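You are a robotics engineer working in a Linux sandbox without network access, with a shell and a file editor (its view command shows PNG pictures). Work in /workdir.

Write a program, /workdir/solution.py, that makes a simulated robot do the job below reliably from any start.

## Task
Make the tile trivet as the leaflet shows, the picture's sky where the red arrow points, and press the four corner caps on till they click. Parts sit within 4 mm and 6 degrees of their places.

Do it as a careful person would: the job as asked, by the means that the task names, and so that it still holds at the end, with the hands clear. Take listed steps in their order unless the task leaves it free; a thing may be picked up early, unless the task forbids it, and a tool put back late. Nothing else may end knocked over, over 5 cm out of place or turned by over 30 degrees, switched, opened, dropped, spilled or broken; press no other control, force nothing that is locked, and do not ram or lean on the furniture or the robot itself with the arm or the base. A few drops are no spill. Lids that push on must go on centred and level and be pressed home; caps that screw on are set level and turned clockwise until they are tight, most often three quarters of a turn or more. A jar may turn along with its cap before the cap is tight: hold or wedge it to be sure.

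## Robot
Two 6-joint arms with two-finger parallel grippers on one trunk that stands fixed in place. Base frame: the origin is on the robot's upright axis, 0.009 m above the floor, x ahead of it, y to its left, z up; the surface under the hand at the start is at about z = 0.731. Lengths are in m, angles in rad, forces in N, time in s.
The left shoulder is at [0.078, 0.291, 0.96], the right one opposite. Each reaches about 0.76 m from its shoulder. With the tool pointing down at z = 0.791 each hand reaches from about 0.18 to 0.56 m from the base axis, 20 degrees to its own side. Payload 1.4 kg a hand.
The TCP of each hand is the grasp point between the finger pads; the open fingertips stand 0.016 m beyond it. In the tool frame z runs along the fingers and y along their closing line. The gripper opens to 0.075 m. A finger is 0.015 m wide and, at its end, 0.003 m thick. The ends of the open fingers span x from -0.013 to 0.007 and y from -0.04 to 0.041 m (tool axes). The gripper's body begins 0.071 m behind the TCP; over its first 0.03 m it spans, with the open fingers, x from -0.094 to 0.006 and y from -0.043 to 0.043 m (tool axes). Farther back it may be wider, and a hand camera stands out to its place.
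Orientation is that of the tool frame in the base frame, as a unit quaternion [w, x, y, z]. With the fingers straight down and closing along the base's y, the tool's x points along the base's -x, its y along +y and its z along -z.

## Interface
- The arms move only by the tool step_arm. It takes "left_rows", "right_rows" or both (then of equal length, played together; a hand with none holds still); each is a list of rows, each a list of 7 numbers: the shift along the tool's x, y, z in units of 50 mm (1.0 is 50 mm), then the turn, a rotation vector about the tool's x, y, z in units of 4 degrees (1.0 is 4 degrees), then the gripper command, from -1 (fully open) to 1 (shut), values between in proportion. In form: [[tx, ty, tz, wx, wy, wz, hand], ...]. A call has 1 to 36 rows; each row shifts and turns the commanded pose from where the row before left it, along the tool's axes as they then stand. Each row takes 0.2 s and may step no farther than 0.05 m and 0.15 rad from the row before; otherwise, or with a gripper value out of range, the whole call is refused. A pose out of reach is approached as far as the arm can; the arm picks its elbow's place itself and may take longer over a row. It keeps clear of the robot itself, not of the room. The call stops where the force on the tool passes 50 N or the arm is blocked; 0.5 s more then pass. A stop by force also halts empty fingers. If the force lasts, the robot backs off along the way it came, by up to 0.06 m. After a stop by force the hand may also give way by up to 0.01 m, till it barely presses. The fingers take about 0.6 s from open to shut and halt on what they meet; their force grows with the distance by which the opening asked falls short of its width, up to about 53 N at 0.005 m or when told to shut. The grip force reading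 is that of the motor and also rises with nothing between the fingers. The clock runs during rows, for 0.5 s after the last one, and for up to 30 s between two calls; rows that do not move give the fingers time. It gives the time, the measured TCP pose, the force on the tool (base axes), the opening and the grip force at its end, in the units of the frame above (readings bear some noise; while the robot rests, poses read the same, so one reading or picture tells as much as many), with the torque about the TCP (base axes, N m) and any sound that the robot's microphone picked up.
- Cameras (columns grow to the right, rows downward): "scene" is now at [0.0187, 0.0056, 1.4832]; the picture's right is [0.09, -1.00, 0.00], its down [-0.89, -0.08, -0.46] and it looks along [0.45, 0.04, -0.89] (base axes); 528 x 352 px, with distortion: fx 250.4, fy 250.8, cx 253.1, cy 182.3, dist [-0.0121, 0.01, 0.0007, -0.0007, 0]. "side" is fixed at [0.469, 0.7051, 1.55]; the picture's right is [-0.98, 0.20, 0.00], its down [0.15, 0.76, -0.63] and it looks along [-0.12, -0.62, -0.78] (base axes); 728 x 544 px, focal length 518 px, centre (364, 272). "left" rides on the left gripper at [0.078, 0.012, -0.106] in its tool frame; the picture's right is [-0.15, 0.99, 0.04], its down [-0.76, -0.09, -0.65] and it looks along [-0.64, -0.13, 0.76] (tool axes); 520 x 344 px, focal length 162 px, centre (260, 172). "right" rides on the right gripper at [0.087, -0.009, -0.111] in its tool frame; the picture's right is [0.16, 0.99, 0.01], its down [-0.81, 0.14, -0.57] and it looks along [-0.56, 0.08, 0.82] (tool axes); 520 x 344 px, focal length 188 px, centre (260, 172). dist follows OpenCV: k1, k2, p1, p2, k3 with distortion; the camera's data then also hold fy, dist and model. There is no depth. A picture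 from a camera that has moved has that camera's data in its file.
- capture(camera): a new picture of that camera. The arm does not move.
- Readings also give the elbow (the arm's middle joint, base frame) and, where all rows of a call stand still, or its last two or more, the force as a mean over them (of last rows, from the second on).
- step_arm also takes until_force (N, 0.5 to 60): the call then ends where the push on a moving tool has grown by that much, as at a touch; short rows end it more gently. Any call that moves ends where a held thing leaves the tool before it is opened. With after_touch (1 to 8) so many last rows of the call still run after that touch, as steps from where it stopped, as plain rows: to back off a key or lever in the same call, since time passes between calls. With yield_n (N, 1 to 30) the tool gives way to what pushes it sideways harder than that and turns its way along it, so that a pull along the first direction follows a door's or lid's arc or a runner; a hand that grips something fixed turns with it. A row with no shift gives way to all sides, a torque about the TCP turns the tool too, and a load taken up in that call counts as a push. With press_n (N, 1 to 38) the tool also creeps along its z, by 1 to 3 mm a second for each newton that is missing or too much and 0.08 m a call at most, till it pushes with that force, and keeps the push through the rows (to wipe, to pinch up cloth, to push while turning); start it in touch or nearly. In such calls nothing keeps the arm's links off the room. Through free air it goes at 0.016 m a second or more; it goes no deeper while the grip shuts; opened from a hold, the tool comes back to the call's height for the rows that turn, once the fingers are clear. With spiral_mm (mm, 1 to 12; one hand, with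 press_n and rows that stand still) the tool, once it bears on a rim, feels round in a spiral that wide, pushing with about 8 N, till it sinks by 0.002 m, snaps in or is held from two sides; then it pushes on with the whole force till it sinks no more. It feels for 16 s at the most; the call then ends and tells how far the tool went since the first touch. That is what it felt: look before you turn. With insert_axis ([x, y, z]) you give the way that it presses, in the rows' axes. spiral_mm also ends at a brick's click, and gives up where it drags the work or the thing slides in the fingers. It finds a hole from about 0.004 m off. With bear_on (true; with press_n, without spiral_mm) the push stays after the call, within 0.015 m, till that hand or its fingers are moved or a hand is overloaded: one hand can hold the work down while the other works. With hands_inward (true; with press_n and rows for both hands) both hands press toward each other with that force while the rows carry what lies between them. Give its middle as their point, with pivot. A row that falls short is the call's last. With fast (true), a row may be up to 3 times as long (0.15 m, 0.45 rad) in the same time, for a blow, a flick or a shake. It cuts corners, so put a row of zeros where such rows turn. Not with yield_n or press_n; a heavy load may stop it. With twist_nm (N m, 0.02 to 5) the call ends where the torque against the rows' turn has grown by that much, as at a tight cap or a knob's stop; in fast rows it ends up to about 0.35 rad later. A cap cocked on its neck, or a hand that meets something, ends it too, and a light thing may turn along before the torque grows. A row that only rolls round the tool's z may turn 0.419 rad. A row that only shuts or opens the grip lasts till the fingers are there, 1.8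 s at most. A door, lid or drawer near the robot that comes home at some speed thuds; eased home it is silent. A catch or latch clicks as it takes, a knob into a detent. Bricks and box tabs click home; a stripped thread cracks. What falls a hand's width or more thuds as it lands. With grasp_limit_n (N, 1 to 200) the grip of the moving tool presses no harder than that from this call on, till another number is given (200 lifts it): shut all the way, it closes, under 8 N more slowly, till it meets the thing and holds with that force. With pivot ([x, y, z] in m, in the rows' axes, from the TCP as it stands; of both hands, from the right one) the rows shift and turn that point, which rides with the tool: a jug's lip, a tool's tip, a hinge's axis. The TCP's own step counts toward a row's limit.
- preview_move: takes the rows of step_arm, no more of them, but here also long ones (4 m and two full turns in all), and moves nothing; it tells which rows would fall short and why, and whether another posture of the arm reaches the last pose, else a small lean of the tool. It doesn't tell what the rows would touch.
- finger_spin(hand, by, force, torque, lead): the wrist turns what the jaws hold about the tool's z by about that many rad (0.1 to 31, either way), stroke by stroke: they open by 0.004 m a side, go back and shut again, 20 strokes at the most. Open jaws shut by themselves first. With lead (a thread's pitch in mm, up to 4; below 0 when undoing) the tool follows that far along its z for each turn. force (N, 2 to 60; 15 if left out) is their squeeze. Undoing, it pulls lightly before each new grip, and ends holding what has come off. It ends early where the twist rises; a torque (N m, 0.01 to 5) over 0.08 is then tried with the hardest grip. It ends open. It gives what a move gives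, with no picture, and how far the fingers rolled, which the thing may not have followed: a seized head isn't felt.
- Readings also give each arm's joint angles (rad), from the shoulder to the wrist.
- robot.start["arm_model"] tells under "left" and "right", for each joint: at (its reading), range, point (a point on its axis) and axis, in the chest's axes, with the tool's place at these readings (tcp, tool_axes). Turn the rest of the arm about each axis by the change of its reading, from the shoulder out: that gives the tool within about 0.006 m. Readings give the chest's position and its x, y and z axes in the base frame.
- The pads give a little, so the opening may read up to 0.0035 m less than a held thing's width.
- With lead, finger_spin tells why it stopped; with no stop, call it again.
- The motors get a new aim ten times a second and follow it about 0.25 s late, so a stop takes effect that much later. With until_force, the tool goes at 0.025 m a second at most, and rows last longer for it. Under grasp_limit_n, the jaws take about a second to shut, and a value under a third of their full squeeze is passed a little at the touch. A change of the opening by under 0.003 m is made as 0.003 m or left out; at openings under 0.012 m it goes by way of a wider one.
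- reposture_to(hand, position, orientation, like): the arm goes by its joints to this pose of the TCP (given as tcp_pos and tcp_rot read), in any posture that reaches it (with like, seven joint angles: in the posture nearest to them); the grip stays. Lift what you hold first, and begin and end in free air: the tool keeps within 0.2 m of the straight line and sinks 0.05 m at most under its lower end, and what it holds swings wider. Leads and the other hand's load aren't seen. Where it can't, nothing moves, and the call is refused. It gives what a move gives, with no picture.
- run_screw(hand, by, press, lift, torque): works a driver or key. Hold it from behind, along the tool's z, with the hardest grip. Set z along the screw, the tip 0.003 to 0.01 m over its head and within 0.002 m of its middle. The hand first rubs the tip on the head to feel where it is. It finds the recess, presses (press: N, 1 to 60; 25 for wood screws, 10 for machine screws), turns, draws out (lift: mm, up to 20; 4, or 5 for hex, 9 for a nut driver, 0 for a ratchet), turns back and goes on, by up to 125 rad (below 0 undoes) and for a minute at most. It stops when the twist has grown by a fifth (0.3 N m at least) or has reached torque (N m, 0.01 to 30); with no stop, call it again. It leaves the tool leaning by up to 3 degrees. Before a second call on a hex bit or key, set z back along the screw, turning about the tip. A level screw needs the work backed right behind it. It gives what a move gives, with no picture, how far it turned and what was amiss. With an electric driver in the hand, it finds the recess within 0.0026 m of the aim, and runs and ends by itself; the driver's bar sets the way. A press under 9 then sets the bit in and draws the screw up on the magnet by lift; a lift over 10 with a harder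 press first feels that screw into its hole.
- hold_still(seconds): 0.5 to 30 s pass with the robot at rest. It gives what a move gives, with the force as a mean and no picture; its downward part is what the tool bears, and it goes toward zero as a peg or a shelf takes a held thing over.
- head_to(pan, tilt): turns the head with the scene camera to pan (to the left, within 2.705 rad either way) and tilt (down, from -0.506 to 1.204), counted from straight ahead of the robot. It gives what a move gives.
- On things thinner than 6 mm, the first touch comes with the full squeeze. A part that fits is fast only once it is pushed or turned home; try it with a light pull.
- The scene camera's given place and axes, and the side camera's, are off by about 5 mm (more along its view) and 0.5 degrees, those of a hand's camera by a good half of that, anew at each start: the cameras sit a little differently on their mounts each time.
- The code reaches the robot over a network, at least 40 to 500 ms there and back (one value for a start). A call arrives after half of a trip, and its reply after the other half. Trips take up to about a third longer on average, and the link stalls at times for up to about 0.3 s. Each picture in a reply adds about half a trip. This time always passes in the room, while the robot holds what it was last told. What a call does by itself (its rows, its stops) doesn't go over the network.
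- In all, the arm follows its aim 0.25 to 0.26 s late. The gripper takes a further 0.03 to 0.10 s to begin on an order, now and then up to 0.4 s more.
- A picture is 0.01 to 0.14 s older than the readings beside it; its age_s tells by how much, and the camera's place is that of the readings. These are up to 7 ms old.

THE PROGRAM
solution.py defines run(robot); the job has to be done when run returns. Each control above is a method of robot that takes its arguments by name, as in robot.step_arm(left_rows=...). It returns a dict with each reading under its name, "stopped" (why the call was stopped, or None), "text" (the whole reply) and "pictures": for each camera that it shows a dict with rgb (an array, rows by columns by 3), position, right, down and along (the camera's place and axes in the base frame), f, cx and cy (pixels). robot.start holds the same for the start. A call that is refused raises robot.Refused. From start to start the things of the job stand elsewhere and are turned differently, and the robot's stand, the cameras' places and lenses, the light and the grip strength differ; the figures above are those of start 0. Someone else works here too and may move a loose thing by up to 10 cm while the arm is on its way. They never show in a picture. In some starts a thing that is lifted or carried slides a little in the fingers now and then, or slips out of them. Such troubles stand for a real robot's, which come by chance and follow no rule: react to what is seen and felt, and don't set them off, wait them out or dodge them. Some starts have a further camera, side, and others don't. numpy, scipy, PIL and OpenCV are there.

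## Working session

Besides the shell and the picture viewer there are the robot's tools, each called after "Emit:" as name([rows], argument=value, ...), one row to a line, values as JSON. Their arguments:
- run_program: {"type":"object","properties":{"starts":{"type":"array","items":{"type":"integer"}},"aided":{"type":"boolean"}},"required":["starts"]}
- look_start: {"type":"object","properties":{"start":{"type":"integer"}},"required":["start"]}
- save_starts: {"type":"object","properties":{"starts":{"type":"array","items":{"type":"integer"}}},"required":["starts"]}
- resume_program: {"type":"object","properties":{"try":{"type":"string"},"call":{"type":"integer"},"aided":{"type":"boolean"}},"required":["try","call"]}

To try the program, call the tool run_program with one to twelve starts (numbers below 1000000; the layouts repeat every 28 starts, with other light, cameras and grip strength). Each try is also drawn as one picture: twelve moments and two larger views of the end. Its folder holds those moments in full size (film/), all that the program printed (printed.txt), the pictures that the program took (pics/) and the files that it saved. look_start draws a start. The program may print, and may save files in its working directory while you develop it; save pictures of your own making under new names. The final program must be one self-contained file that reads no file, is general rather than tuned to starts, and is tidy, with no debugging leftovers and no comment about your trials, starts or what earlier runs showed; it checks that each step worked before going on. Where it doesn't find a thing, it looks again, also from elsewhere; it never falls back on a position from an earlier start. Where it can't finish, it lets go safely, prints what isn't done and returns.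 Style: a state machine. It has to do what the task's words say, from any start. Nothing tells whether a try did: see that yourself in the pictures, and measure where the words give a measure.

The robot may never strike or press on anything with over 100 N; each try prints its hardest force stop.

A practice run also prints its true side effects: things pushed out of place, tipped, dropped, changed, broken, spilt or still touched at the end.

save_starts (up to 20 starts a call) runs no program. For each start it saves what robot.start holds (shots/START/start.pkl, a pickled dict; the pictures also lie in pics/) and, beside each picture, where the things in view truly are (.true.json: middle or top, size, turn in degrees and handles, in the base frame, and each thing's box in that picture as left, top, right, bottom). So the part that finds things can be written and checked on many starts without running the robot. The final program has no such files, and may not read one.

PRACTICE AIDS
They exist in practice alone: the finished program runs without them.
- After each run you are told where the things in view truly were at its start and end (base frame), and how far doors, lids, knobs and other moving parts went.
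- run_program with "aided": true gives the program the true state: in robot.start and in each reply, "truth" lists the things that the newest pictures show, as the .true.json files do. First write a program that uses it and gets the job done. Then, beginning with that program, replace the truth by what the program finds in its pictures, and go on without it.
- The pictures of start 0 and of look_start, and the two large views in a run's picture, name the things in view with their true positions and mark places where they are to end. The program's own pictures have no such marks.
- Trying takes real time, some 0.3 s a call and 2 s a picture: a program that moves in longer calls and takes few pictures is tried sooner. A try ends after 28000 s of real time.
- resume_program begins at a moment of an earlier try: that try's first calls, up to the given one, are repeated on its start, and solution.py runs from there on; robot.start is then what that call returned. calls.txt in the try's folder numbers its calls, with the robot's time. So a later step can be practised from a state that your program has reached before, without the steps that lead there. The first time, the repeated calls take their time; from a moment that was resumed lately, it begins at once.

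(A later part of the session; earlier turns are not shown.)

View /workdir/v/a.png

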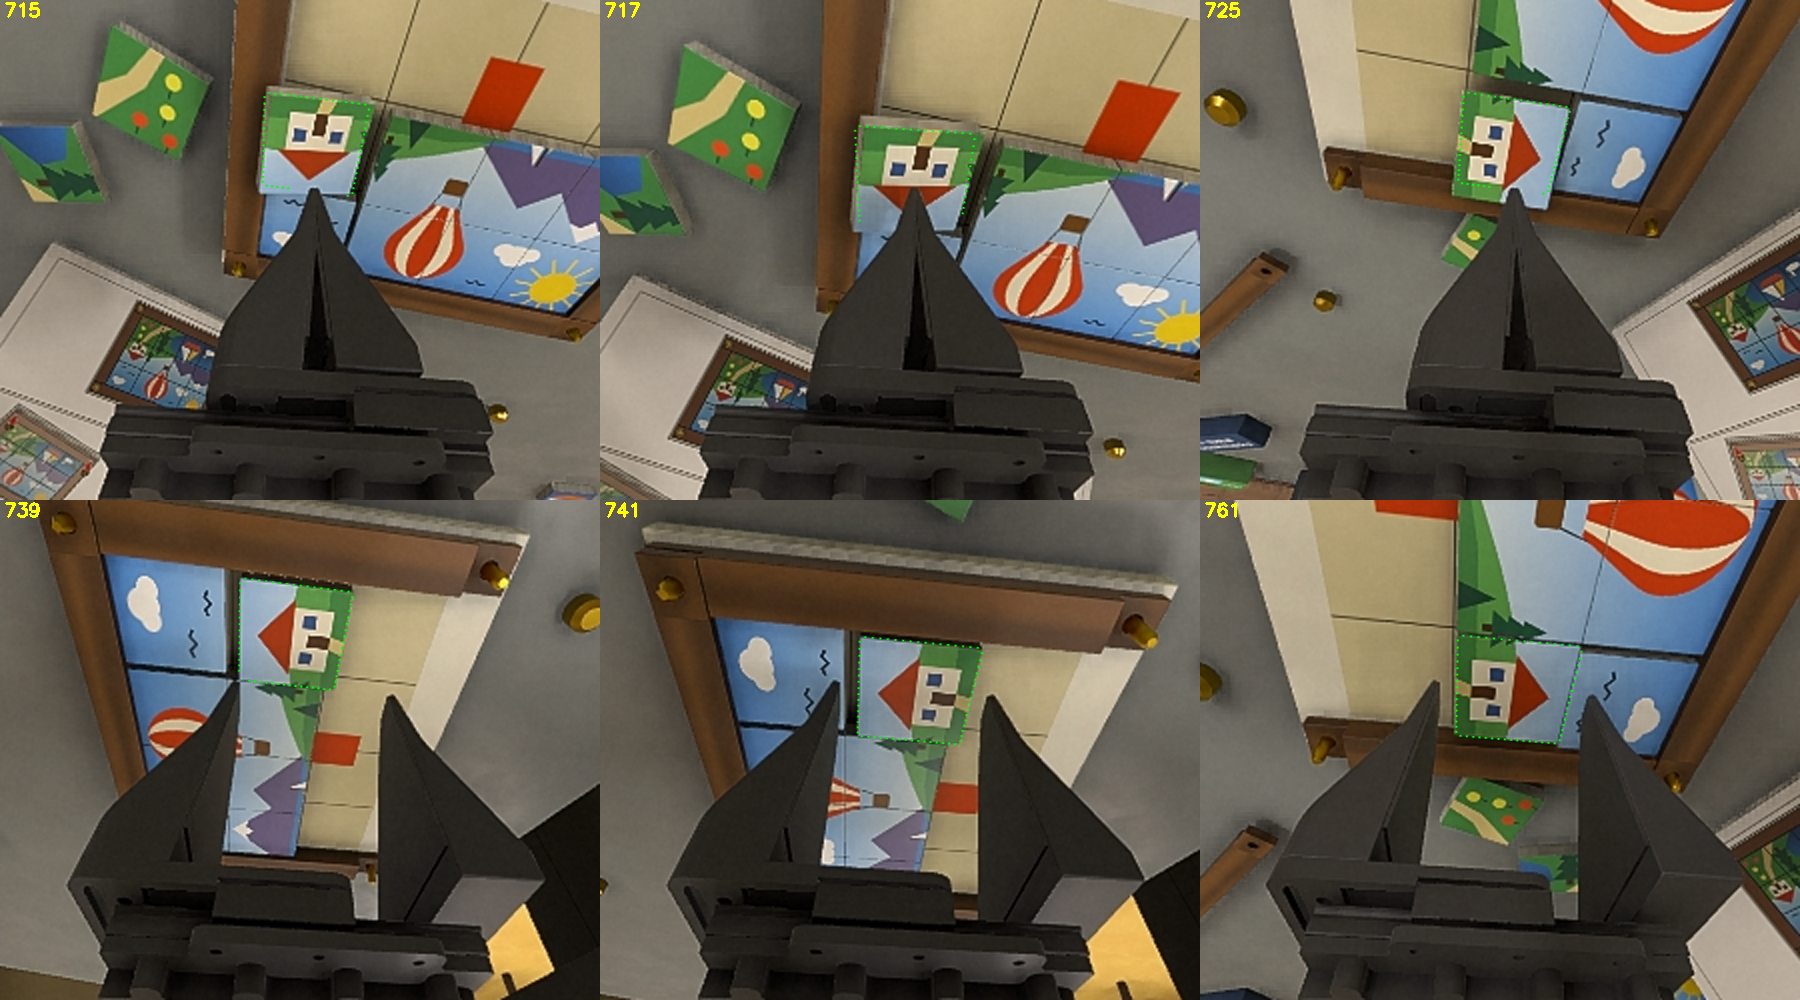

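```bash
cd /workdir && wc -l src/*.py && cat src/00*.py src/10*.py src/20*.py src/22*.py
```

```text
   25 src/00_head.py
  136 src/10_geometry.py
   57 src/20_picture.py
  152 src/22_shapes.py
  182 src/30_vision.py
  204 src/40_arm.py
  218 src/50_table.py
  221 src/60_plan.py
  152 src/70_skills.py
  220 src/75_build.py
  238 src/80_job.py
    3 src/90_run.py
 1808 total
"""Builds the tile trivet with a two-armed robot.

The scene camera finds the parts; the hand cameras measure them closely and, by looking at
the board, also tell how far the arms truly are from their readings. A state machine
(class Job) works through the leaflet's steps and checks each one before the next.

Poses are 4x4 matrices in the base frame; most helpers take whole stacks of them.
"""
import collections
import copy

import cv2
import numpy as np
from scipy import ndimage
from scipy.optimize import least_squares
from scipy.spatial.transform import Rotation

MM = 0.001
DEG = np.pi / 180
X, Y, Z = 0, 1, 2
UP = np.array([0.0, 0.0, 1.0])


class Setback(Exception):
    """A step did not work out; the job lets go, looks again and retries."""
# ---------------------------------------------------------------- geometry

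def shift(x=0.0, y=0.0, z=0.0):
    place = np.stack(np.broadcast_arrays(x, y, z), -1)
    pose = np.tile(np.eye(4), place.shape[:-1] + (1, 1))
    pose[..., :3, 3] = place
    return pose


def spin(axis, angle):
    pose = np.tile(np.eye(4), np.shape(angle) + (1, 1))
    i, j = (axis + 1) % 3, (axis + 2) % 3
    pose[..., i, i] = pose[..., j, j] = np.cos(angle)
    pose[..., j, i] = np.sin(angle)
    pose[..., i, j] = -np.sin(angle)
    return pose


def level(x, y, z, yaw):
    return shift(x, y, z) @ spin(Z, yaw)


def raised(pose, height):
    return shift(z=height) @ pose


def inverse(pose):
    return np.linalg.inv(pose)


def origin(pose):
    return pose[..., :3, 3]


def heading(pose):
    return np.arctan2(pose[..., 1, 0], pose[..., 0, 0])


def wrapped(angle):
    return (angle + np.pi) % (2 * np.pi) - np.pi


def length(vector):
    return np.linalg.norm(vector, axis=-1)


def carried(pose, points):
    """Points (n x 3) given in the pose's frame, in the frame that the pose is given in."""
    return points @ np.swapaxes(pose[..., :3, :3], -1, -2) + pose[..., None, :3, 3]


def from_twist(twist):
    """The pose for a shift and a rotation vector."""
    pose = shift(*twist[:3])
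    pose[:3, :3] = Rotation.from_rotvec(twist[3:]).as_matrix()
    return pose


def between(start, end):
    """The shift and rotation vector that lead from start to end, in the axes of start."""
    step = inverse(start) @ end
    return np.concatenate([origin(step), Rotation.from_matrix(step[..., :3, :3]).as_rotvec()], -1)


def straight(start, end):
    """Poses along the straight line from start to end."""
    whole = between(start, end)
    return np.array([start @ from_twist(share * whole) for share in np.linspace(0.1, 1, 10)])


def combinations(*choices):
    """One flat array for each list of choices; together they run through all combinations."""
    return [grid.ravel() for grid in np.meshgrid(*choices, indexing="ij")]


# ---------------------------------------------------------------- kinematics

SHOULDERS = {"left": np.array([0.06, 0.3, 0.96]), "right": np.array([0.06, -0.3, 0.96])}
CRANK, UPPER_ARM, FOREARM, WRIST_LINK, ELBOW_BEND = 0.02, 0.264, 0.2522, 0.074, 0.2402
WRIST = shift(-0.044, 0, -0.1663)
DOWN = spin(Y, np.pi)
JOINTS_LOW = np.array([-2.5, -1.5, 0.42, -1.5, -1.5, -2.02])
JOINTS_HIGH = np.array([2.5, 2.0, 3.0, 1.5, 1.5, 2.02])
BACKLASH = 0.12 * DEG
# Likely size of an arm's errors: joint offsets, sag, the camera's mount and the arm's own mount.
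OFFSETS, SAG, CAMERA_MOUNT, ARM_MOUNT = slice(0, 6), slice(6, 10), slice(10, 16), slice(16, 22)
ERROR_SPREAD = np.repeat([0.02, 0.05, 0.03, 0.1, 0.003, 0.005, 0.005, 0.02, 0.001],
                         [3, 3, 2, 2, 3, 3, 3, 2, 1])


def forward(side, joints):
    """The tool's pose at these joint angles."""
    q = np.moveaxis(joints, -1, 0)
    return (shift(*SHOULDERS[side]) @ spin(Z, q[0]) @ shift(CRANK)
            @ spin(Y, q[1]) @ shift(z=UPPER_ARM)
            @ spin(Y, q[2] - ELBOW_BEND) @ shift(z=FOREARM)
            @ spin(Y, q[3] + ELBOW_BEND) @ shift(z=WRIST_LINK)
            @ DOWN @ spin(X, q[4]) @ spin(Z, q[5]) @ DOWN @ inverse(WRIST))


def backward(side, pose, straightest=ELBOW_BEND):
    """The joint angles for a tool pose; out of reach, the tool falls short at the same height."""
    x, y, z = np.moveaxis(origin(pose @ WRIST) - SHOULDERS[side], -1, 0)
    swing = np.arctan2(y, x)
    hand = spin(Z, -swing) @ pose @ DOWN
    pitch = np.arctan2(hand[..., 0, 2], hand[..., 2, 2])
    out = np.hypot(x, y) - CRANK + WRIST_LINK * np.sin(pitch)
    up = z + WRIST_LINK * np.cos(pitch)
    cosine = (out ** 2 + up ** 2 - UPPER_ARM ** 2 - FOREARM ** 2) / (2 * UPPER_ARM * FOREARM)
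    excess = np.maximum(cosine - np.cos(straightest - ELBOW_BEND), 0)
    out = np.sqrt(np.maximum(out ** 2 - 2 * UPPER_ARM * FOREARM * excess, 0))
    elbow = np.arccos(np.clip(cosine - excess, -1, 1))
    lift = np.arctan2(out, up) - np.arctan2(FOREARM * np.sin(elbow),
                                            UPPER_ARM + FOREARM * np.cos(elbow))
    return np.stack([swing, lift, elbow + ELBOW_BEND, pitch + np.pi - lift - elbow - ELBOW_BEND,
                     -np.arcsin(hand[..., 1, 2]),
                     np.arctan2(hand[..., 1, 0], hand[..., 1, 1])], -1)


def joint_errors(joints, errors):
    """True minus read joint angles: a fixed offset each, and sag under the arm's weight."""
    q = np.moveaxis(joints, -1, 0)
    wrist = 0.12 * np.sin(q[1] + q[2] + q[3]) * np.cos(q[4])
    elbow = wrist + 0.5 * np.sin(q[1] + q[2] - ELBOW_BEND)
    shoulder = elbow + 0.9 * np.sin(q[1])
    sag = np.zeros_like(joints)
    sag[..., 1:5] = np.stack([shoulder, elbow, wrist, 0.12 * np.sin(q[4])], -1) * errors[SAG]
    return errors[OFFSETS] + sag


def arm_mount(side, errors):
    return shift(*SHOULDERS[side]) @ from_twist(errors[ARM_MOUNT]) @ shift(*-SHOULDERS[side])


def true_pose(side, joints, errors):
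    return arm_mount(side, errors) @ forward(side, joints + joint_errors(joints, errors))
# ---------------------------------------------------------------- the kit

# The trivet's picture, sky up: 4 x 3 tiles of 16 x 16 letters.
PICTURE = """
---y--y--y------------------------------------------------------
---y-yyyy-----------------------rRryM--------------------:------
y--yYYYYY--yy-----------------RPrRRPrR=----------------:WWW.----
-yyYYYYYYYy:--------==------MRrWRRRrWrRM--------------:.WWWW.:--
--yYYYYYYYy-----------------RRWWRRRRWWRR-------------:WWWWWWW.::
yyYYYYYYYYPyyy::::--::-----RRrWWRRRRWWrRR-------::-:-:WWWWWWWW::
--YYYYYYYYy::::::::::::::::RRWWPRRRRWWrRR-------:::::::......:::
--yYYYYYYYy--:::::::::::::yRRWWPRRRRPWPRR-------::::::::::::::::
-yyYYYYYYPyy::::::::::::::rRRWWPRRRRPWPRR---::::::::::::::::::::
y--yYYYYP:::y:::WW.:::::::rRRWWPRRRRPWPRR--:::::::::::::::::::::
:--y--y:yy:::::WWWWW:::::::RRWWPRRRRWWrRR::::::::::-:--:::::::::
:-yy--y::y:::.WWWWWWW.:::::rRrWWRRRRWWRRr:::::::::::-:::::::::::
::y:::y::::::WWWWWWWW.::::::RRWWRRRrWPRR::::::::::::::::::::::::
::::::y::::::.WWWWWWW.::::::rRPWRRRrWrRy:::::::::::::::::----:::
:::::::::::::::..........:::.RrWRRRrWRR:::::::::::::::::::::.:::
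::::::::::::::::.............rRWrRRPPR::::::::::................
...............................RPRRWRr::::::::::................
........WW.....................rWRRPR:::::::::::................
.......WWWW....................:.rrry::::::::::.................
......WWWWWW.......................::::................RR.......
......M.W.MM:......................:...........:......RRRR......
....-MMM:MMMM:.......:M:........BBBg..........:G.....RRRRRR.....
...:MMMMMMMMMM:.....:MMM:.......BBBg..........gF...rRRRRRRRRr...
..:MMMMMMMMMMMM:...-MMMMM:......BBBg..........GF..rRRRRRRRRRRr..
.:MMMMMMMMMMMMMM:.MMMMMMMM:...................GF.ygWWWWWWWWWWggg
:MMMMMMMMMMMMMMMMMMMMMMMMMMM................ygFFgggW..WWWW..Wggg
MMMMMMMMMMMMMMMMMMMMMMMMMMMMM............ygggGFFgggW==WPPW~=Wggg
MMMMMMMMMMMMMMMMMMMMMMMMMMMMMM.........ygggGgGFFGggW::WBBW::Wggg
MMMMMMMMMMMMMMMMMMMMMMMMMMMMMMM.....yggggggFggGFgggWWWWBBWWWWggg
MMMMMMMMMMMMMMMMMMMMMMMM:MMMMMMM..ygggggggGFGGGggggWWWWBBWWWWgGG
MMMMMMMMMMMMMMMMMMMMMMMM.MMMMMMMMggGGGGGGGFFFGGGGGGggggPPggggGGG
=======================M..=====MGGGGGGGGGGFFFGGGGGGGGGyPPGGGGGGG
=================----=PgWW.----=GGGGGGGGGGFFFFGGGGGGGgyygGGGGGGG
=====================yYgWWW-=====GGGGGGGGGFFFGGGGGGGGgPygGggGGGG
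=====================YYgWWWW=======~GGGGGGFFFGGGGGGGGyPyGgPPgGGG
====================yYYgWWWW:========~GGGFFFFFGGGGGGgPPyGgPPgGGG
=~===~~=~~==~~=~====YYYgWWWWW-========GGGFFFFFGGGGGGyPPgGGggGGGG
~B~~~~~~~~~~~~~~===PYYYgWWWWW.========~GGFFFFFFGGGGgyPPgGGGGGGGG
~B~F~~~~~~~~:RM~==yYYYYgWWWWWW-=======~GGGFFFFGGGGGyPPyGGGGGGGGG
~BFB~~~~~~~~.M~~==PYYYYgWWWWWW.=~=====~GGFFFFFGGGGyPPPgGGGgPgGGG
~~~BBF~~~~~~.-~~==MMMMM~========~~~~~~~GFFFFFFFGGyPPPyGGGGgYPGGG
~~~~BF~~-:.:.-~~=RRRRRRRRRRRRRM=~~~~~~~~FFFFFFFFyPPPygGGGGgggGGG
~~~~~~~.WWWWW.~~=MRRRRRRRRRRRR==~~~~~~~GGGGBGGGgPPPPgGGGGGGGGGGG
~~~~~~~.WWWWWW~~~~RRRRRRRRRRR~==~~~~~~GGGGGBGGgPPPPyGGgBBGGGGgGG
~~~~~~~~-...:~~~~~~MMMMMMMMMM~~~~~~~~GGGGGGFGgPPPPygGGBRBgGGBBBg
~~~~~~~~~~~~~~~~~~~~~~~~~~~~~~~~~~~GGGGGGGGGgPPPPPgGGGgBgGGGBRBg
~~~~~~~~~~~~~~~~~~~~~~~~~~~~~~~~~~GGGGGGGGGgPPPPPyGGGGGGGGGGgBgG
~~~~~~~~~~~~~~~~~~~~~~~~~~~~~~~~~GGGGGGGGGgPPPPPygGGGGGGGGGGGGGg
"""
PALETTE = {".": (165, 196, 208), ":": (118, 168, 198), "-": (82, 146, 186), "=": (50, 108, 148),
           "~": (40, 80, 116), "W": (232, 230, 216), "Y": (222, 172, 25), "y": (160, 168, 115),
           "R": (196, 48, 40), "M": (92, 85, 124), "G": (70, 128, 46), "g": (100, 156, 63),
           "F": (38, 74, 40), "P": (208, 178, 112), "B": (92, 55, 35), "r": (212, 135, 118)}
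TABLE, WHITE, BEIGE, RED = (125, 130, 122), (235, 232, 222), (224, 208, 178), (195, 55, 45)
WOOD, BRASS = (125, 78, 52), (165, 125, 55)
ARROW = np.array([[0, 54.8], [-31.3, 7.25], [-11.8, 7.25], [-11.8, -50.5],
                  [11.8, -50.5], [11.8, 7.25], [31.3, 7.25]])
CORNERS = np.array([[-1, 1], [1, 1], [1, -1], [-1, -1]])
PEGS = CORNERS * [107.0, 83.0]
FIELD, GRID, TILE_WIDTH = np.array([96.8, 72.8]), 48.4, 47.7
BOARD_HEIGHT, PEG_HEIGHT, RAIL_HEIGHT, TILE_HEIGHT = 14, 22, 14, 10
CAP_PROFILE = [(8, 0), (8, 8.5), (5.2, 11.5)]


def box(half_x, half_y, bottom, top, x=0, y=0):
    return [[x - half_x, y - half_y, bottom], [x + half_x, y + half_y, top]]


def grown(boxes, margin):
    return boxes + np.array([[-margin], [margin]])


def stroke(start, end, z=0, drawn=False):
    """Edge samples along a line: point, direction, and whether it is a thin drawn line."""
    run = np.subtract(end, start)
    span = length(run)
    return [[*(start + run * at / span), z, *run / span, 0, drawn]
            for at in np.linspace(2, span - 2, int(span / 3) + 1)]


def outline(corners, z=0):
    return sum((stroke(a, b, z) for a, b in zip(corners, np.roll(corners, 1, 0))), [])


def circle(radius, z, x=0, count=24):
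    return [[x + radius * np.cos(a), radius * np.sin(a), z, -np.sin(a), np.cos(a), 0, False]
            for a in np.arange(count) * 2 * np.pi / count]


def clear_of(edges, boxes):
    """The edge samples that do not lie against the side of one of the boxes."""
    near, points = boxes + MM * np.array([[-1.3, -1.3, 0.5], [1.3, 1.3, 0.5]]), edges[:, None, :3]
    return edges[~((points > near[:, 0]) & (points < near[:, 1])).all(2).any(1)]


class Shape:
    """A kind of part: its bulk as boxes, its edges, and its look from above.

    It is described in nominal millimetres and kept in metres, at the kit's scale.
    """

    def __init__(self, kind, scale, boxes, edges, face, rim=6):
        self.kind, self.unit = kind, scale * MM
        self.boxes = np.array(boxes) * self.unit
        self.edges = np.array(edges) * np.repeat([self.unit, 1], [3, 4])
        self.face = face * self.unit
        self.size = self.boxes[:, 1].max(0)
        self.underside = np.c_[tuple(combinations(np.linspace(-1, 1, 13), [-1, 0, 1], 0))] * self.size
        columns, rows = 2 * np.int32(np.round(self.size[:2] / self.unit) + rim)
        self.look = np.full((rows, columns, 3), TABLE, np.float32)
        self.middle = np.array([columns - 1, rows - 1]) / 2
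        self.radius = length(self.middle) * self.unit

    def paint(self, corners, colour):
        inside = corners - 0.5 * np.sign(corners) + self.middle
        cv2.fillPoly(self.look, [np.int32(np.round(inside))], colour)

    def pattern(self, turn, cell, half):
        """The look, turned and resampled, as zero-mean tones, and the weight of each cell."""
        warp = cv2.getRotationMatrix2D(self.middle, -turn / DEG, self.unit / cell)
        warp[:, 2] += half - self.middle
        size = (2 * half + 1,) * 2
        soft = cv2.GaussianBlur(self.look, (0, 0), 0.75 * cell / self.unit)
        pattern = tones(cv2.warpAffine(soft, warp, size, borderMode=cv2.BORDER_REPLICATE))
        pattern[..., 1:] = cv2.GaussianBlur(pattern, (0, 0), 0.9)[..., 1:]  # cameras smear colour
        weight = cv2.warpAffine(np.ones(soft.shape[:2], np.float32), warp, size)
        return pattern - np.tensordot(weight, pattern) / weight.sum(), weight

    def joined(self, other, slot):
        """This shape with another one built in, square to its axes; a seam is no edge."""
        whole, edges = copy.copy(self), other.edges
        if other.kind == "cap":
            slot, edges = shift(*origin(slot)), edges[:0]
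        boxes = np.sort(carried(slot, other.boxes), 1)
        edges = np.c_[carried(slot, edges[:, :3]), edges[:, 3:6] @ slot[:3, :3].T, edges[:, 6:]]
        whole.boxes = np.r_[self.boxes, boxes]
        whole.edges = np.r_[clear_of(self.edges, boxes), clear_of(edges, self.boxes)]
        whole.face += 0.2 * (other.face - whole.face)
        warp = cv2.getRotationMatrix2D(other.middle, -heading(slot) / DEG, 1)
        warp[:, 2] += self.middle - other.middle + origin(slot)[:2] / self.unit
        look = cv2.warpAffine(other.look, warp, self.look.shape[1::-1], flags=cv2.INTER_NEAREST,
                              borderValue=TABLE)
        whole.look = np.where((look == TABLE).all(2, keepdims=True), self.look, look)
        return whole

    def excerpt(self, other, slot):
        """The other shape as it looks in its slot in this one, with its surroundings."""
        piece = copy.copy(other)
        piece.look = cv2.getRectSubPix(self.look, other.look.shape[1::-1],
                                       self.middle + origin(slot)[:2] / self.unit)
        return piece

    def edges_from(self, eye):
        """The edge samples that an eye at this point of the shape's frame sees."""
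        points = self.edges[:, :3]
        if self.kind == "cap":
            shadow = (points - eye)[:, :2] / (eye - points)[:, 2:]
            return self.edges[cv2.convexHull(shadow.astype(np.float32), returnPoints=False)[:, 0]]
        return self.edges[~shaded(eye, points, grown(self.boxes, -0.2 * MM))]


def board_shape(scale):
    rim, field = CORNERS * [121, 97], CORNERS * [96.5, 72.4]
    lines = sum([stroke((x, -72), (x, 72), drawn=True) for x in (-GRID, 0, GRID)]
                + [stroke((-96, y), (96, y), drawn=True) for y in (-GRID / 2, GRID / 2)], [])
    lines = [s for s in lines if cv2.pointPolygonTest(np.float32(ARROW), s[:2], True) < -4]
    boxes = [box(121, 97, -BOARD_HEIGHT, 0)] + [box(3, 3, 0, PEG_HEIGHT, *peg) for peg in PEGS]
    edges = outline(rim) + outline(rim, -BOARD_HEIGHT) + outline(field) + outline(ARROW) + lines
    shape = Shape("board", scale, boxes, edges, 0, rim=12)
    for corners, colour in (rim, WHITE), (field, BEIGE), (ARROW, RED):
        shape.paint(corners, colour)
    return shape


def rail_shape(scale, long):
    """A long rail has its half laps on top, a short one below."""
    hole, lap = (PEGS[1, 0], RAIL_HEIGHT) if long else (PEGS[1, 1], RAIL_HEIGHT / 2)
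    whole, middle = CORNERS * [hole + 10, 9.8], CORNERS * [hole - 10.3, 9.8]
    edges = outline(whole if long else middle, RAIL_HEIGHT)
    for end in -1, 1:
        edges += circle(3.4, lap, end * hole) + stroke(*middle[:2] * end)
        if not long:
            corners = CORNERS * [10, 9.8] * end + [end * hole, 0]
            edges += sum((stroke(a, b, lap) for a, b in zip(corners, corners[1:])), [])
    boxes = [box(*middle[1], 0, RAIL_HEIGHT), box(*whole[1], lap - RAIL_HEIGHT / 2, lap)]
    shape = Shape("rail", scale, boxes, edges, RAIL_HEIGHT, rim=10)
    shape.paint(whole, WOOD)
    return shape


def tile_shape(scale, row, column):
    shape = Shape("tile", scale, [box(23.9, 23.9, 0, TILE_HEIGHT)],
                  outline(CORNERS * 23.45, TILE_HEIGHT), TILE_HEIGHT)
    lines = PICTURE.split()[16 * row:16 * row + 16]
    face = [[PALETTE[letter] for letter in line[16 * column:16 * column + 16]] for line in lines]
    shape.look[6:-6, 6:-6] = np.kron(face[::-1], np.ones((3, 3, 1)))
    return shape


def cap_shape(scale):
    radius, height = np.max(CAP_PROFILE, 0)
    edges = sum((circle(*ring, count=48) for ring in CAP_PROFILE), [])
    shape = Shape("cap", scale, [box(radius, radius, 0, height)], edges, height / 2, rim=8)
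    shape.paint(np.array(circle(radius + 0.5, 0))[:, :2], BRASS)
    return shape
```

```bash
cd /workdir && cat src/30*.py src/40*.py
```

```text
# ---------------------------------------------------------------- vision

PLATFORM = MM * np.array(box(174, 455, 775, 855))  # the robot's own, which overhangs the table
# How far a pose may lie from its guess (x, y, z, roll, pitch, yaw).
ON_TABLE = np.array([5 * MM, 5 * MM, 1 * MM, 0.2 * DEG, 0.2 * DEG, 4 * DEG])
IN_HAND = np.array([3 * MM, 1 * MM, 0.7 * MM, 0.2 * DEG, 1 * DEG, 0.5 * DEG])
OUTLINE_ONLY = np.array([1, 1, 0.06, 0.5, 0.1, 0.02])  # a cap's outline tells little but x and y


def tones(rgb):
    """Brightness and two colour contrasts, in which exposure and colour cast are offsets."""
    mix = np.array([[0.2, 1.0, 0.5], [0.2, -1.0, 0.5], [0.2, 0.0, -1.0]], np.float32)
    return np.log(np.asarray(rgb, np.float32) + 25) @ mix


def shaded(eye, points, boxes):
    """Which points have one of the boxes between them and the eye."""
    steps = (boxes - points[:, None, None]) / (eye - points + 1e-12)[:, None, None]
    enter, leave = steps.min(2).max(-1), steps.max(2).min(-1)
    return ((enter < leave) & (leave > 0) & (enter < 1)).any(1)


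class View:
    """A picture without lens distortion, and the pose of its camera."""

    def __init__(self, picture, pose):
        self.pose = pose
        self.focal = picture["f"]
        self.centre = np.array([picture["cx"], picture["cy"]]) - 0.5
        self.rgb = np.asarray(picture["rgb"], np.float32)
        if picture.get("dist") is not None:
            plain = np.array([[self.focal, 0, self.centre[0]], [0, self.focal, self.centre[1]],
                              [0, 0, 1]])
            lens = plain.copy()
            lens[1, 1] = picture["fy"]
            maps = cv2.initUndistortRectifyMap(lens, np.asarray(picture["dist"]), None, plain,
                                               self.rgb.shape[1::-1], cv2.CV_32FC1)
            self.rgb = cv2.remap(self.rgb, *maps, cv2.INTER_CUBIC).clip(0, 255)
        self.clear = np.pad(np.ones(np.subtract(self.rgb.shape[:2], 6), np.uint8), 3)
        self.blank(np.c_[tuple(combinations(*np.linspace(*PLATFORM, 25).T))])

    def pixels(self, points):
        local = carried(inverse(self.pose), points)
        return local[..., :2] / np.maximum(local[..., 2:], 1e-3) * self.focal + self.centre

    def blank(self, points):
        """Leaves out what lies behind the hull of these points."""
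        ahead = points[carried(inverse(self.pose), points)[:, 2] > 0.01]
        if len(ahead):
            cv2.fillConvexPoly(self.clear, cv2.convexHull(np.int32(self.pixels(ahead).round())), 0)

    def shows(self, points):
        spots = self.pixels(points).astype(np.float32)
        seen = cv2.remap(self.clear, spots.reshape(-1, spots.shape[-2], 2), None, cv2.INTER_NEAREST)
        return seen.reshape(spots.shape[:-1]) > 0

    def colours(self, spots):
        return cv2.remap(self.rgb, spots.astype(np.float32), None, cv2.INTER_LINEAR,
                         borderMode=cv2.BORDER_REPLICATE)

    def from_above(self, plane, xs, ys):
        """The picture laid onto a plane (columns along its x), and which cells it covers."""
        points = carried(plane, np.dstack(np.meshgrid(xs, ys, 0.0)))
        return self.colours(self.pixels(points)), self.shows(points)

    def likeness(self, shape, pose, reach, turns, cell):
        """How well the shape's top matches on a grid of places round a pose, at its best turn.

        Returns the places, their scores (1 is perfect) and their turns, in the pose's frame.
        """
        half = int(shape.radius / cell) + 1
        xs, ys = (cell * np.arange(-n, n + 1) for n in half + np.int32(np.ones(2) * reach / cell))
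        rgb, seen = self.from_above(pose @ shift(z=shape.face), xs, ys)
        picture = tones(cv2.GaussianBlur(rgb, (0, 0), 0.6))
        seen = np.float32(seen)[..., None]
        picture *= seen

        def total(layers, kernel):
            return cv2.filter2D(layers, -1, kernel)[half:-half, half:-half]

        scores = []
        for turn in turns:
            pattern, weight = shape.pattern(turn, cell, half)
            weighted = pattern * weight[..., None]
            power = (weighted * pattern).sum(2)
            sums = total(np.dstack([picture, (picture ** 2).sum(2), seen]), weight)
            mine, area = sums[..., :3], sums[..., 4] + 1e-3
            its = np.dstack([total(seen, layer) for layer in cv2.split(weighted)])
            common = cv2.matchTemplate(picture, weighted, cv2.TM_CCORR) - (mine * its).sum(2) / area
            my_energy = sums[..., 3] - (mine ** 2).sum(2) / area
            its_energy = total(seen, power) - (its ** 2).sum(2) / area
            scores.append(2 * common / (my_energy + 0.7 * its_energy + 0.3 * power.sum()))
        places = np.dstack(np.meshgrid(xs[half:-half], ys[half:-half], 0.0))
        return (places.reshape(-1, 3), np.max(scores, 0).ravel(),
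                np.asarray(turns)[np.argmax(scores, 0)].ravel())

    def search(self, shape, pose, reach, turns, cell):
        """The best match near a pose, and its score."""
        places, scores, turns = self.likeness(shape, pose, reach, turns, cell)
        best = scores.argmax()
        return pose @ level(*places[best], turns[best]), scores[best]

    def visible_edges(self, shape, pose, others=()):
        """The edge samples in sight; others are (shape, pose) pairs that may hide some."""
        edges = shape.edges_from(origin(inverse(pose) @ self.pose))
        points = carried(pose, edges[:, :3])
        visible = self.shows(points)
        for other, place in others:
            visible &= ~shaded(origin(inverse(place) @ self.pose),
                               carried(inverse(place), points), grown(other.boxes, 1.5 * MM))
        return edges[visible]

    def project(self, pose, edges):
        """The pixel of each edge sample and the direction across the edge there."""
        spots = self.pixels(carried(pose, edges[:, :3]))
        along = self.pixels(carried(pose, edges[:, :3] + 1e-4 * edges[:, 3:6])) - spots
        return spots, along[..., ::-1] * [1, -1] / length(along)[..., None]

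    def choose(self, shape, poses):
        """Of poses close together, the one whose edges lie on the strongest contrasts."""
        edges = self.visible_edges(shape, poses[len(poses) // 2])
        if not len(edges):
            return poses[len(poses) // 2]
        spots, normals = self.project(poses, edges)
        one, other = (np.sqrt(self.colours(spots + side * normals) + 25) for side in (-1, 1))
        return poses[np.tanh(length(one - other) / 2).sum(1).argmax()]

    def trace(self, pose, edges, radius):
        """Looks across each edge sample for the edge; gives pixels, normals and what was found."""
        spots, normals = self.project(pose, edges)
        offsets = np.arange(-radius - 3, radius + 3.1, 0.5)
        profile = np.sqrt(self.colours(spots[:, None] + offsets[:, None] * normals[:, None]) + 25)
        step = length(ndimage.gaussian_filter1d(profile, 1.4, 1, order=1))
        line = 3 * ndimage.gaussian_filter1d(profile.mean(2), 1.4, 1, order=2, truncate=6)
        strength, offsets = np.where(edges[:, 6:] > 0, line, step)[:, 5:-5], offsets[6:-6]
        before, here, after = strength[:, :-2], strength[:, 1:-1], strength[:, 2:]
        peaks = (here > before) & (here >= after) & (here > 0.08)
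        merit = peaks * np.sqrt(np.abs(here)) * np.exp(-(offsets / radius) ** 2)
        pick = np.arange(len(edges)), merit.argmax(1)
        bend = np.minimum(before - 2 * here + after, -1e-9)
        found = offsets[pick[1]] + (0.25 * (before - after) / bend)[pick].clip(-0.25, 0.25)
        return spots + found[:, None] * normals, normals, peaks[pick]

    def fit(self, shape, guess, spread, others=(), radii=(2, 1.5)):
        """Moves the shape's edges onto the picture's, keeping near the guess by its spread.

        Returns the pose and the share of the visible edges that agree with it.
        """
        pose, stiffness = guess, np.asarray(spread) ** -2.0
        for radius in radii:
            edges = self.visible_edges(shape, pose, others)
            if len(edges) < 6:
                return guess, 0.0
            spots, normals, found = self.trace(pose, edges, radius)
            for _ in range(5):
                relative = inverse(self.pose) @ pose
                local = carried(relative, edges[:, :3])
                miss = ((spots - self.pixels(carried(pose, edges[:, :3]))) * normals).sum(1)
                slope = np.c_[normals, -(normals * local[:, :2]).sum(1) / local[:, 2]]
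                slope = self.focal / local[:, 2:] * slope @ relative[:3, :3]
                slope = np.c_[slope, np.cross(edges[:, :3], slope)]
                weighted = slope.T * found / (1 + (4 * miss / radius) ** 2) / 0.5
                pose = pose @ from_twist(np.linalg.solve(
                    weighted @ slope + np.diag(stiffness),
                    weighted @ miss - stiffness * between(guess, pose)))
        return pose, np.sum(found & (np.abs(miss) < 0.7)) / max(len(edges), 0.12 * len(shape.edges))

    def measure(self, shape, guess, others=(), spread=ON_TABLE):
        """The pose of a thing that lies within some millimetres of the guess, and how well it fits."""
        fine, wide = np.arange(-3, 4) * MM, np.arange(-9, 10, 1.5) * MM
        x, y, turn = combinations(*{"board": (wide, wide), "rail": (wide, fine)}.get(shape.kind, (fine, fine)),
                                  np.arange(-2, 3) * 1.2 * MM / max(shape.size[0], 0.05))
        return self.fit(shape, self.choose(shape, guess @ level(x, y, 0, turn)),
                        spread * (OUTLINE_ONLY if shape.kind == "cap" else 1), others,
                        (3, 2, 2) if shape.kind == "board" else (2, 1.5))


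def camera_pose(picture):
    pose = shift(*picture["position"])
    axes = np.column_stack([picture["right"], picture["down"], picture["along"]])
    pose[:3, :3] = Rotation.from_matrix(axes).as_matrix()
    return pose
# ---------------------------------------------------------------- the arms

TIP = shift(z=0.016)
WIDEST = 0.075
ROW_UNITS = np.repeat([0.05, 4 * DEG], 3)
LOST_MOTION = np.array([0.0052, 0.0055, 0.001, 0.001, 0.0033, 0.002])  # to friction and play
STIFFNESS = np.array([70, 70, 70, 10, 10, 10])  # of the joints, in N m per rad
FINGER = MM * np.array([[9, -1.5, 17], [-9, -1.5, 17], [9, 5, 17], [9, 14, -15], [9, 34, -52],
                        [9, 34, -72], [-90, -1.5, -72]])
PALM = MM * np.array([[8, 70, -58], [8, -70, -58], [0, 60, -160], [0, -60, -160]])


def hand_at(spot, tilt=0.0, roll=0.0):
    """The tool pose with the fingertips at a spot, closing along its y, leaning along its x."""
    return spot @ spin(X, roll) @ spin(Y, -np.asarray(tilt)) @ DOWN @ inverse(TIP)


class Arm:
    """One arm with its gripper and camera. Its poses are true ones, not readings."""

    def __init__(self, robot, side):
        self.robot, self.side = robot, side
        self.errors = np.zeros(len(ERROR_SPREAD))
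        self.swing, self.lead, self.windup = 0.0, np.zeros(6), np.zeros(6)
        self.note(robot.start)
        self.opening, self.clicked = self.width, False
        self.load = self.hold = None  # the part in the fingers, and its pose in the tool's frame

    def note(self, reply):
        w, x, y, z = reply[self.side + "_tcp_rot"]
        self.reading = shift(*reply[self.side + "_tcp_pos"])
        self.reading[:3, :3] = Rotation.from_quat([x, y, z, w]).as_matrix()
        self.joints = backward(self.side, self.reading)
        # The first joint's link trails its motor by the play in the gear.
        self.swing = np.clip(self.swing, self.joints[0] - BACKLASH, self.joints[0] + BACKLASH)
        self.joints[0] = self.swing
        self.width = reply[self.side + "_width"]

    @property
    def pose(self):
        return true_pose(self.side, self.joints, self.errors)

    def joints_for(self, pose):
        straightest = JOINTS_LOW[2] + max(self.errors[2], 0)
        joints = backward(self.side, inverse(arm_mount(self.side, self.errors)) @ pose, straightest)
        return joints - joint_errors(joints - joint_errors(joints, self.errors), self.errors)

    def reaches(self, pose, margin=0.06):
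        joints, margin = self.joints_for(pose), margin * np.array([1, 1, 3, 1, 1, 1])
        return ((joints > JOINTS_LOW + margin) & (joints < JOINTS_HIGH - margin)).all(-1)

    def play(self, steps):
        """Sends steps (shift and turn in the tool's axes) as rows; returns the last reply."""
        rows = [[*(step / ROW_UNITS).tolist(), float(1 - 2 * min(self.opening / WIDEST, 1))]
                for step in steps]
        for first in range(0, len(rows), 36):
            reply = self.robot.step_arm(**{self.side + "_rows": rows[first:first + 36]})
            self.note(reply)
            self.clicked |= any(sound in str(reply.get("heard")) for sound in ("snap", "click"))
            if reply["stopped"]:
                self.lead = self.windup = np.zeros(6)
                raise Setback(reply["stopped"])
        return reply

    def drive(self, joints):
        """Sends a row for each set of joint angles, aiming ahead by the motion that gets lost."""
        aims = [self.joints + self.lead]
        for before, after in zip([self.joints, *joints], joints):
            self.lead = np.clip(self.lead + 1.5 * (after - before), -LOST_MOTION, LOST_MOTION)
            aims.append(after + self.lead)
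        aims = forward(self.side, np.array(aims))
        return self.play(between(aims[:-1], aims[1:]))

    def follow(self, path, stride):
        """Moves through closely spaced poses, slowing down toward the last."""
        joints = np.r_[[self.joints], self.joints_for(path).clip(JOINTS_LOW, JOINTS_HIGH)]
        poses = forward(self.side, joints)
        steps = between(poses[:-1], poses[1:])
        rows = np.r_[0, np.cumsum(np.maximum(length(steps[:, :3]) / stride, length(steps[:, 3:]) / 0.11))]
        left = np.r_[np.arange(int(rows[-1]), 0, -1), 0.3, 0]
        marks = rows[-1] - left[left <= rows[-1]]
        return self.drive(np.column_stack([np.interp(marks, rows, joint) for joint in joints.T]))

    def go(self, goal, stride=0.012):
        """Moves along a straight line."""
        self.follow(straight(self.pose, goal), stride)

    def route(self, goal):
        """Poses on a direct way to the goal that keeps off the arm's own column."""
        shoulder = SHOULDERS[self.side]
        poses = true_pose(self.side, np.linspace(self.joints, self.joints_for(goal), 60), self.errors)
        swung = origin(poses) - shoulder
        x, y, z = np.linspace(swung[0], swung[-1], len(poses)).T
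        radius = np.maximum(np.hypot(x, y), np.minimum(length(swung[:, :2]), 0.3))
        bearing = np.arctan2(y, x)
        poses = spin(Z, bearing - np.arctan2(swung[:, 1], swung[:, 0])) @ poses
        poses[:, :3, 3] = shoulder + np.c_[radius * np.cos(bearing), radius * np.sin(bearing), z]
        return poses

    def settle(self, goal, tolerance, most_strain=0.025):
        """Goes to the goal and takes up what the soft joints leave over.

        Returns the strain: how far beyond the goal that has put the aim.
        """
        strain = np.zeros(3)
        self.go(goal)
        for attempt in range(6):
            miss = origin(goal) - origin(self.pose)
            if length(miss) < tolerance * (1 + 0.15 * attempt):
                break
            strain += miss
            if length(strain) > most_strain:
                raise Setback("something is in the hand's way")
            self.go(goal)
        return strain

    def nudge(self, vector, stride=0.005):
        """Shifts the aim by a vector; against something, that makes a light push."""
        return self.follow(straight(self.pose, shift(*vector) @ self.pose), stride)

    def stir(self, radius):
        """Leads the aim round a level spiral, out and back in."""
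        angle = np.linspace(0, 4 * np.pi, 60)
        out = radius * np.sin(angle / 4)
        self.follow(shift(out * np.cos(angle), out * np.sin(angle)) @ self.pose, 0.005)

    def press(self, force):
        """Winds the joints up so that the resting fingertips bear straight down with this force."""
        tips = origin(forward(self.side, self.joints + 1e-4 * np.eye(7, 6)) @ TIP)
        windup = force * (tips[6, 2] - tips[:6, 2]) / 1e-4 / STIFFNESS
        rows = int(np.abs(windup - self.windup).sum() / 0.04) + 3
        aims = forward(self.side, self.joints + np.linspace(self.windup, windup, rows))
        self.windup = windup
        self.play(np.r_[between(aims[:-1], aims[1:]), np.zeros((1, 6))])

    def press_home(self):
        """Bears down harder and harder until there is a click, and tells whether there was."""
        for force in range(10, 46, 5):
            if not self.clicked:
                self.press(force)
        self.press(0)
        return self.clicked

    def grip(self, opening):
        self.opening = opening
        self.play(np.zeros((2, 6)))

    def holds(self):
        return self.load is not None and self.width > 2 * self.load.shape.size[1] - 4 * MM

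    def camera_at(self, joints, mount, errors):
        return true_pose(self.side, joints, errors) @ mount @ from_twist(errors[CAMERA_MOUNT])

    def look(self):
        picture = self.robot.capture(camera=self.side)["pictures"][self.side]
        self.mount = inverse(self.reading) @ camera_pose(picture)
        pose, view = self.pose, View(picture, self.camera_at(self.joints, self.mount, self.errors))
        for hand in 1, -1:
            view.blank(carried(pose, (FINGER + [0, self.width / 2, 0]) * [1, hand, 1]))
        view.blank(carried(pose, PALM))
        return view


def sightings_in(looks, shape, board, least):
    """For each arm's good looks at the board: joints, camera mount and the board in that camera."""
    sightings = {arm: [] for arm, *_ in looks}
    for arm, joints, mount, view in looks:
        view.pose = arm.camera_at(joints, mount, arm.errors)
        guess, _ = view.search(shape, board, 0.06, SMALL_TURNS["board"], 3 * MM)
        found, share = view.fit(shape, guess, np.repeat([0.02, 0.1], 3), radii=(10, 6, 4, 2, 2))
        if share > 0.8:
            sightings[arm].append((joints, mount, inverse(view.pose) @ found))
    if min(map(len, sightings.values())) < least:
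        raise Setback("too few good views of the board")
    return sightings


def calibrate(sightings, board):
    """Finds the arms' errors from their sightings of the resting board.

    Returns the board's true pose and the factor by which the kit is larger than assumed.
    """
    arms = list(sightings)
    spread = np.r_[0.012, 0.012, 0.02, 0.008, 0.03, np.tile(ERROR_SPREAD, len(arms))]
    noise = np.repeat([0.35 * MM, 0.09 * DEG], 3)

    def unpack(values):
        values = values * spread
        return board @ level(*values[:4]), 1 + values[4], values[5:].reshape(len(arms), -1)

    def misfit(values):
        place, factor, all_errors = unpack(values)
        misses = [values]
        for arm, errors in zip(arms, all_errors):
            joints, mounts, seen = map(np.array, zip(*sightings[arm]))
            seen[:, :3, 3] *= factor
            misses += list(between(place, arm.camera_at(joints, mounts, errors) @ seen) / noise)
        return np.concatenate(misses)

    place, factor, all_errors = unpack(least_squares(misfit, 0 * spread, loss="soft_l1", f_scale=2,
                                                     ftol=1e-5).x)
    for arm, errors in zip(arms, all_errors):
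        arm.errors = errors
    return place, factor
```

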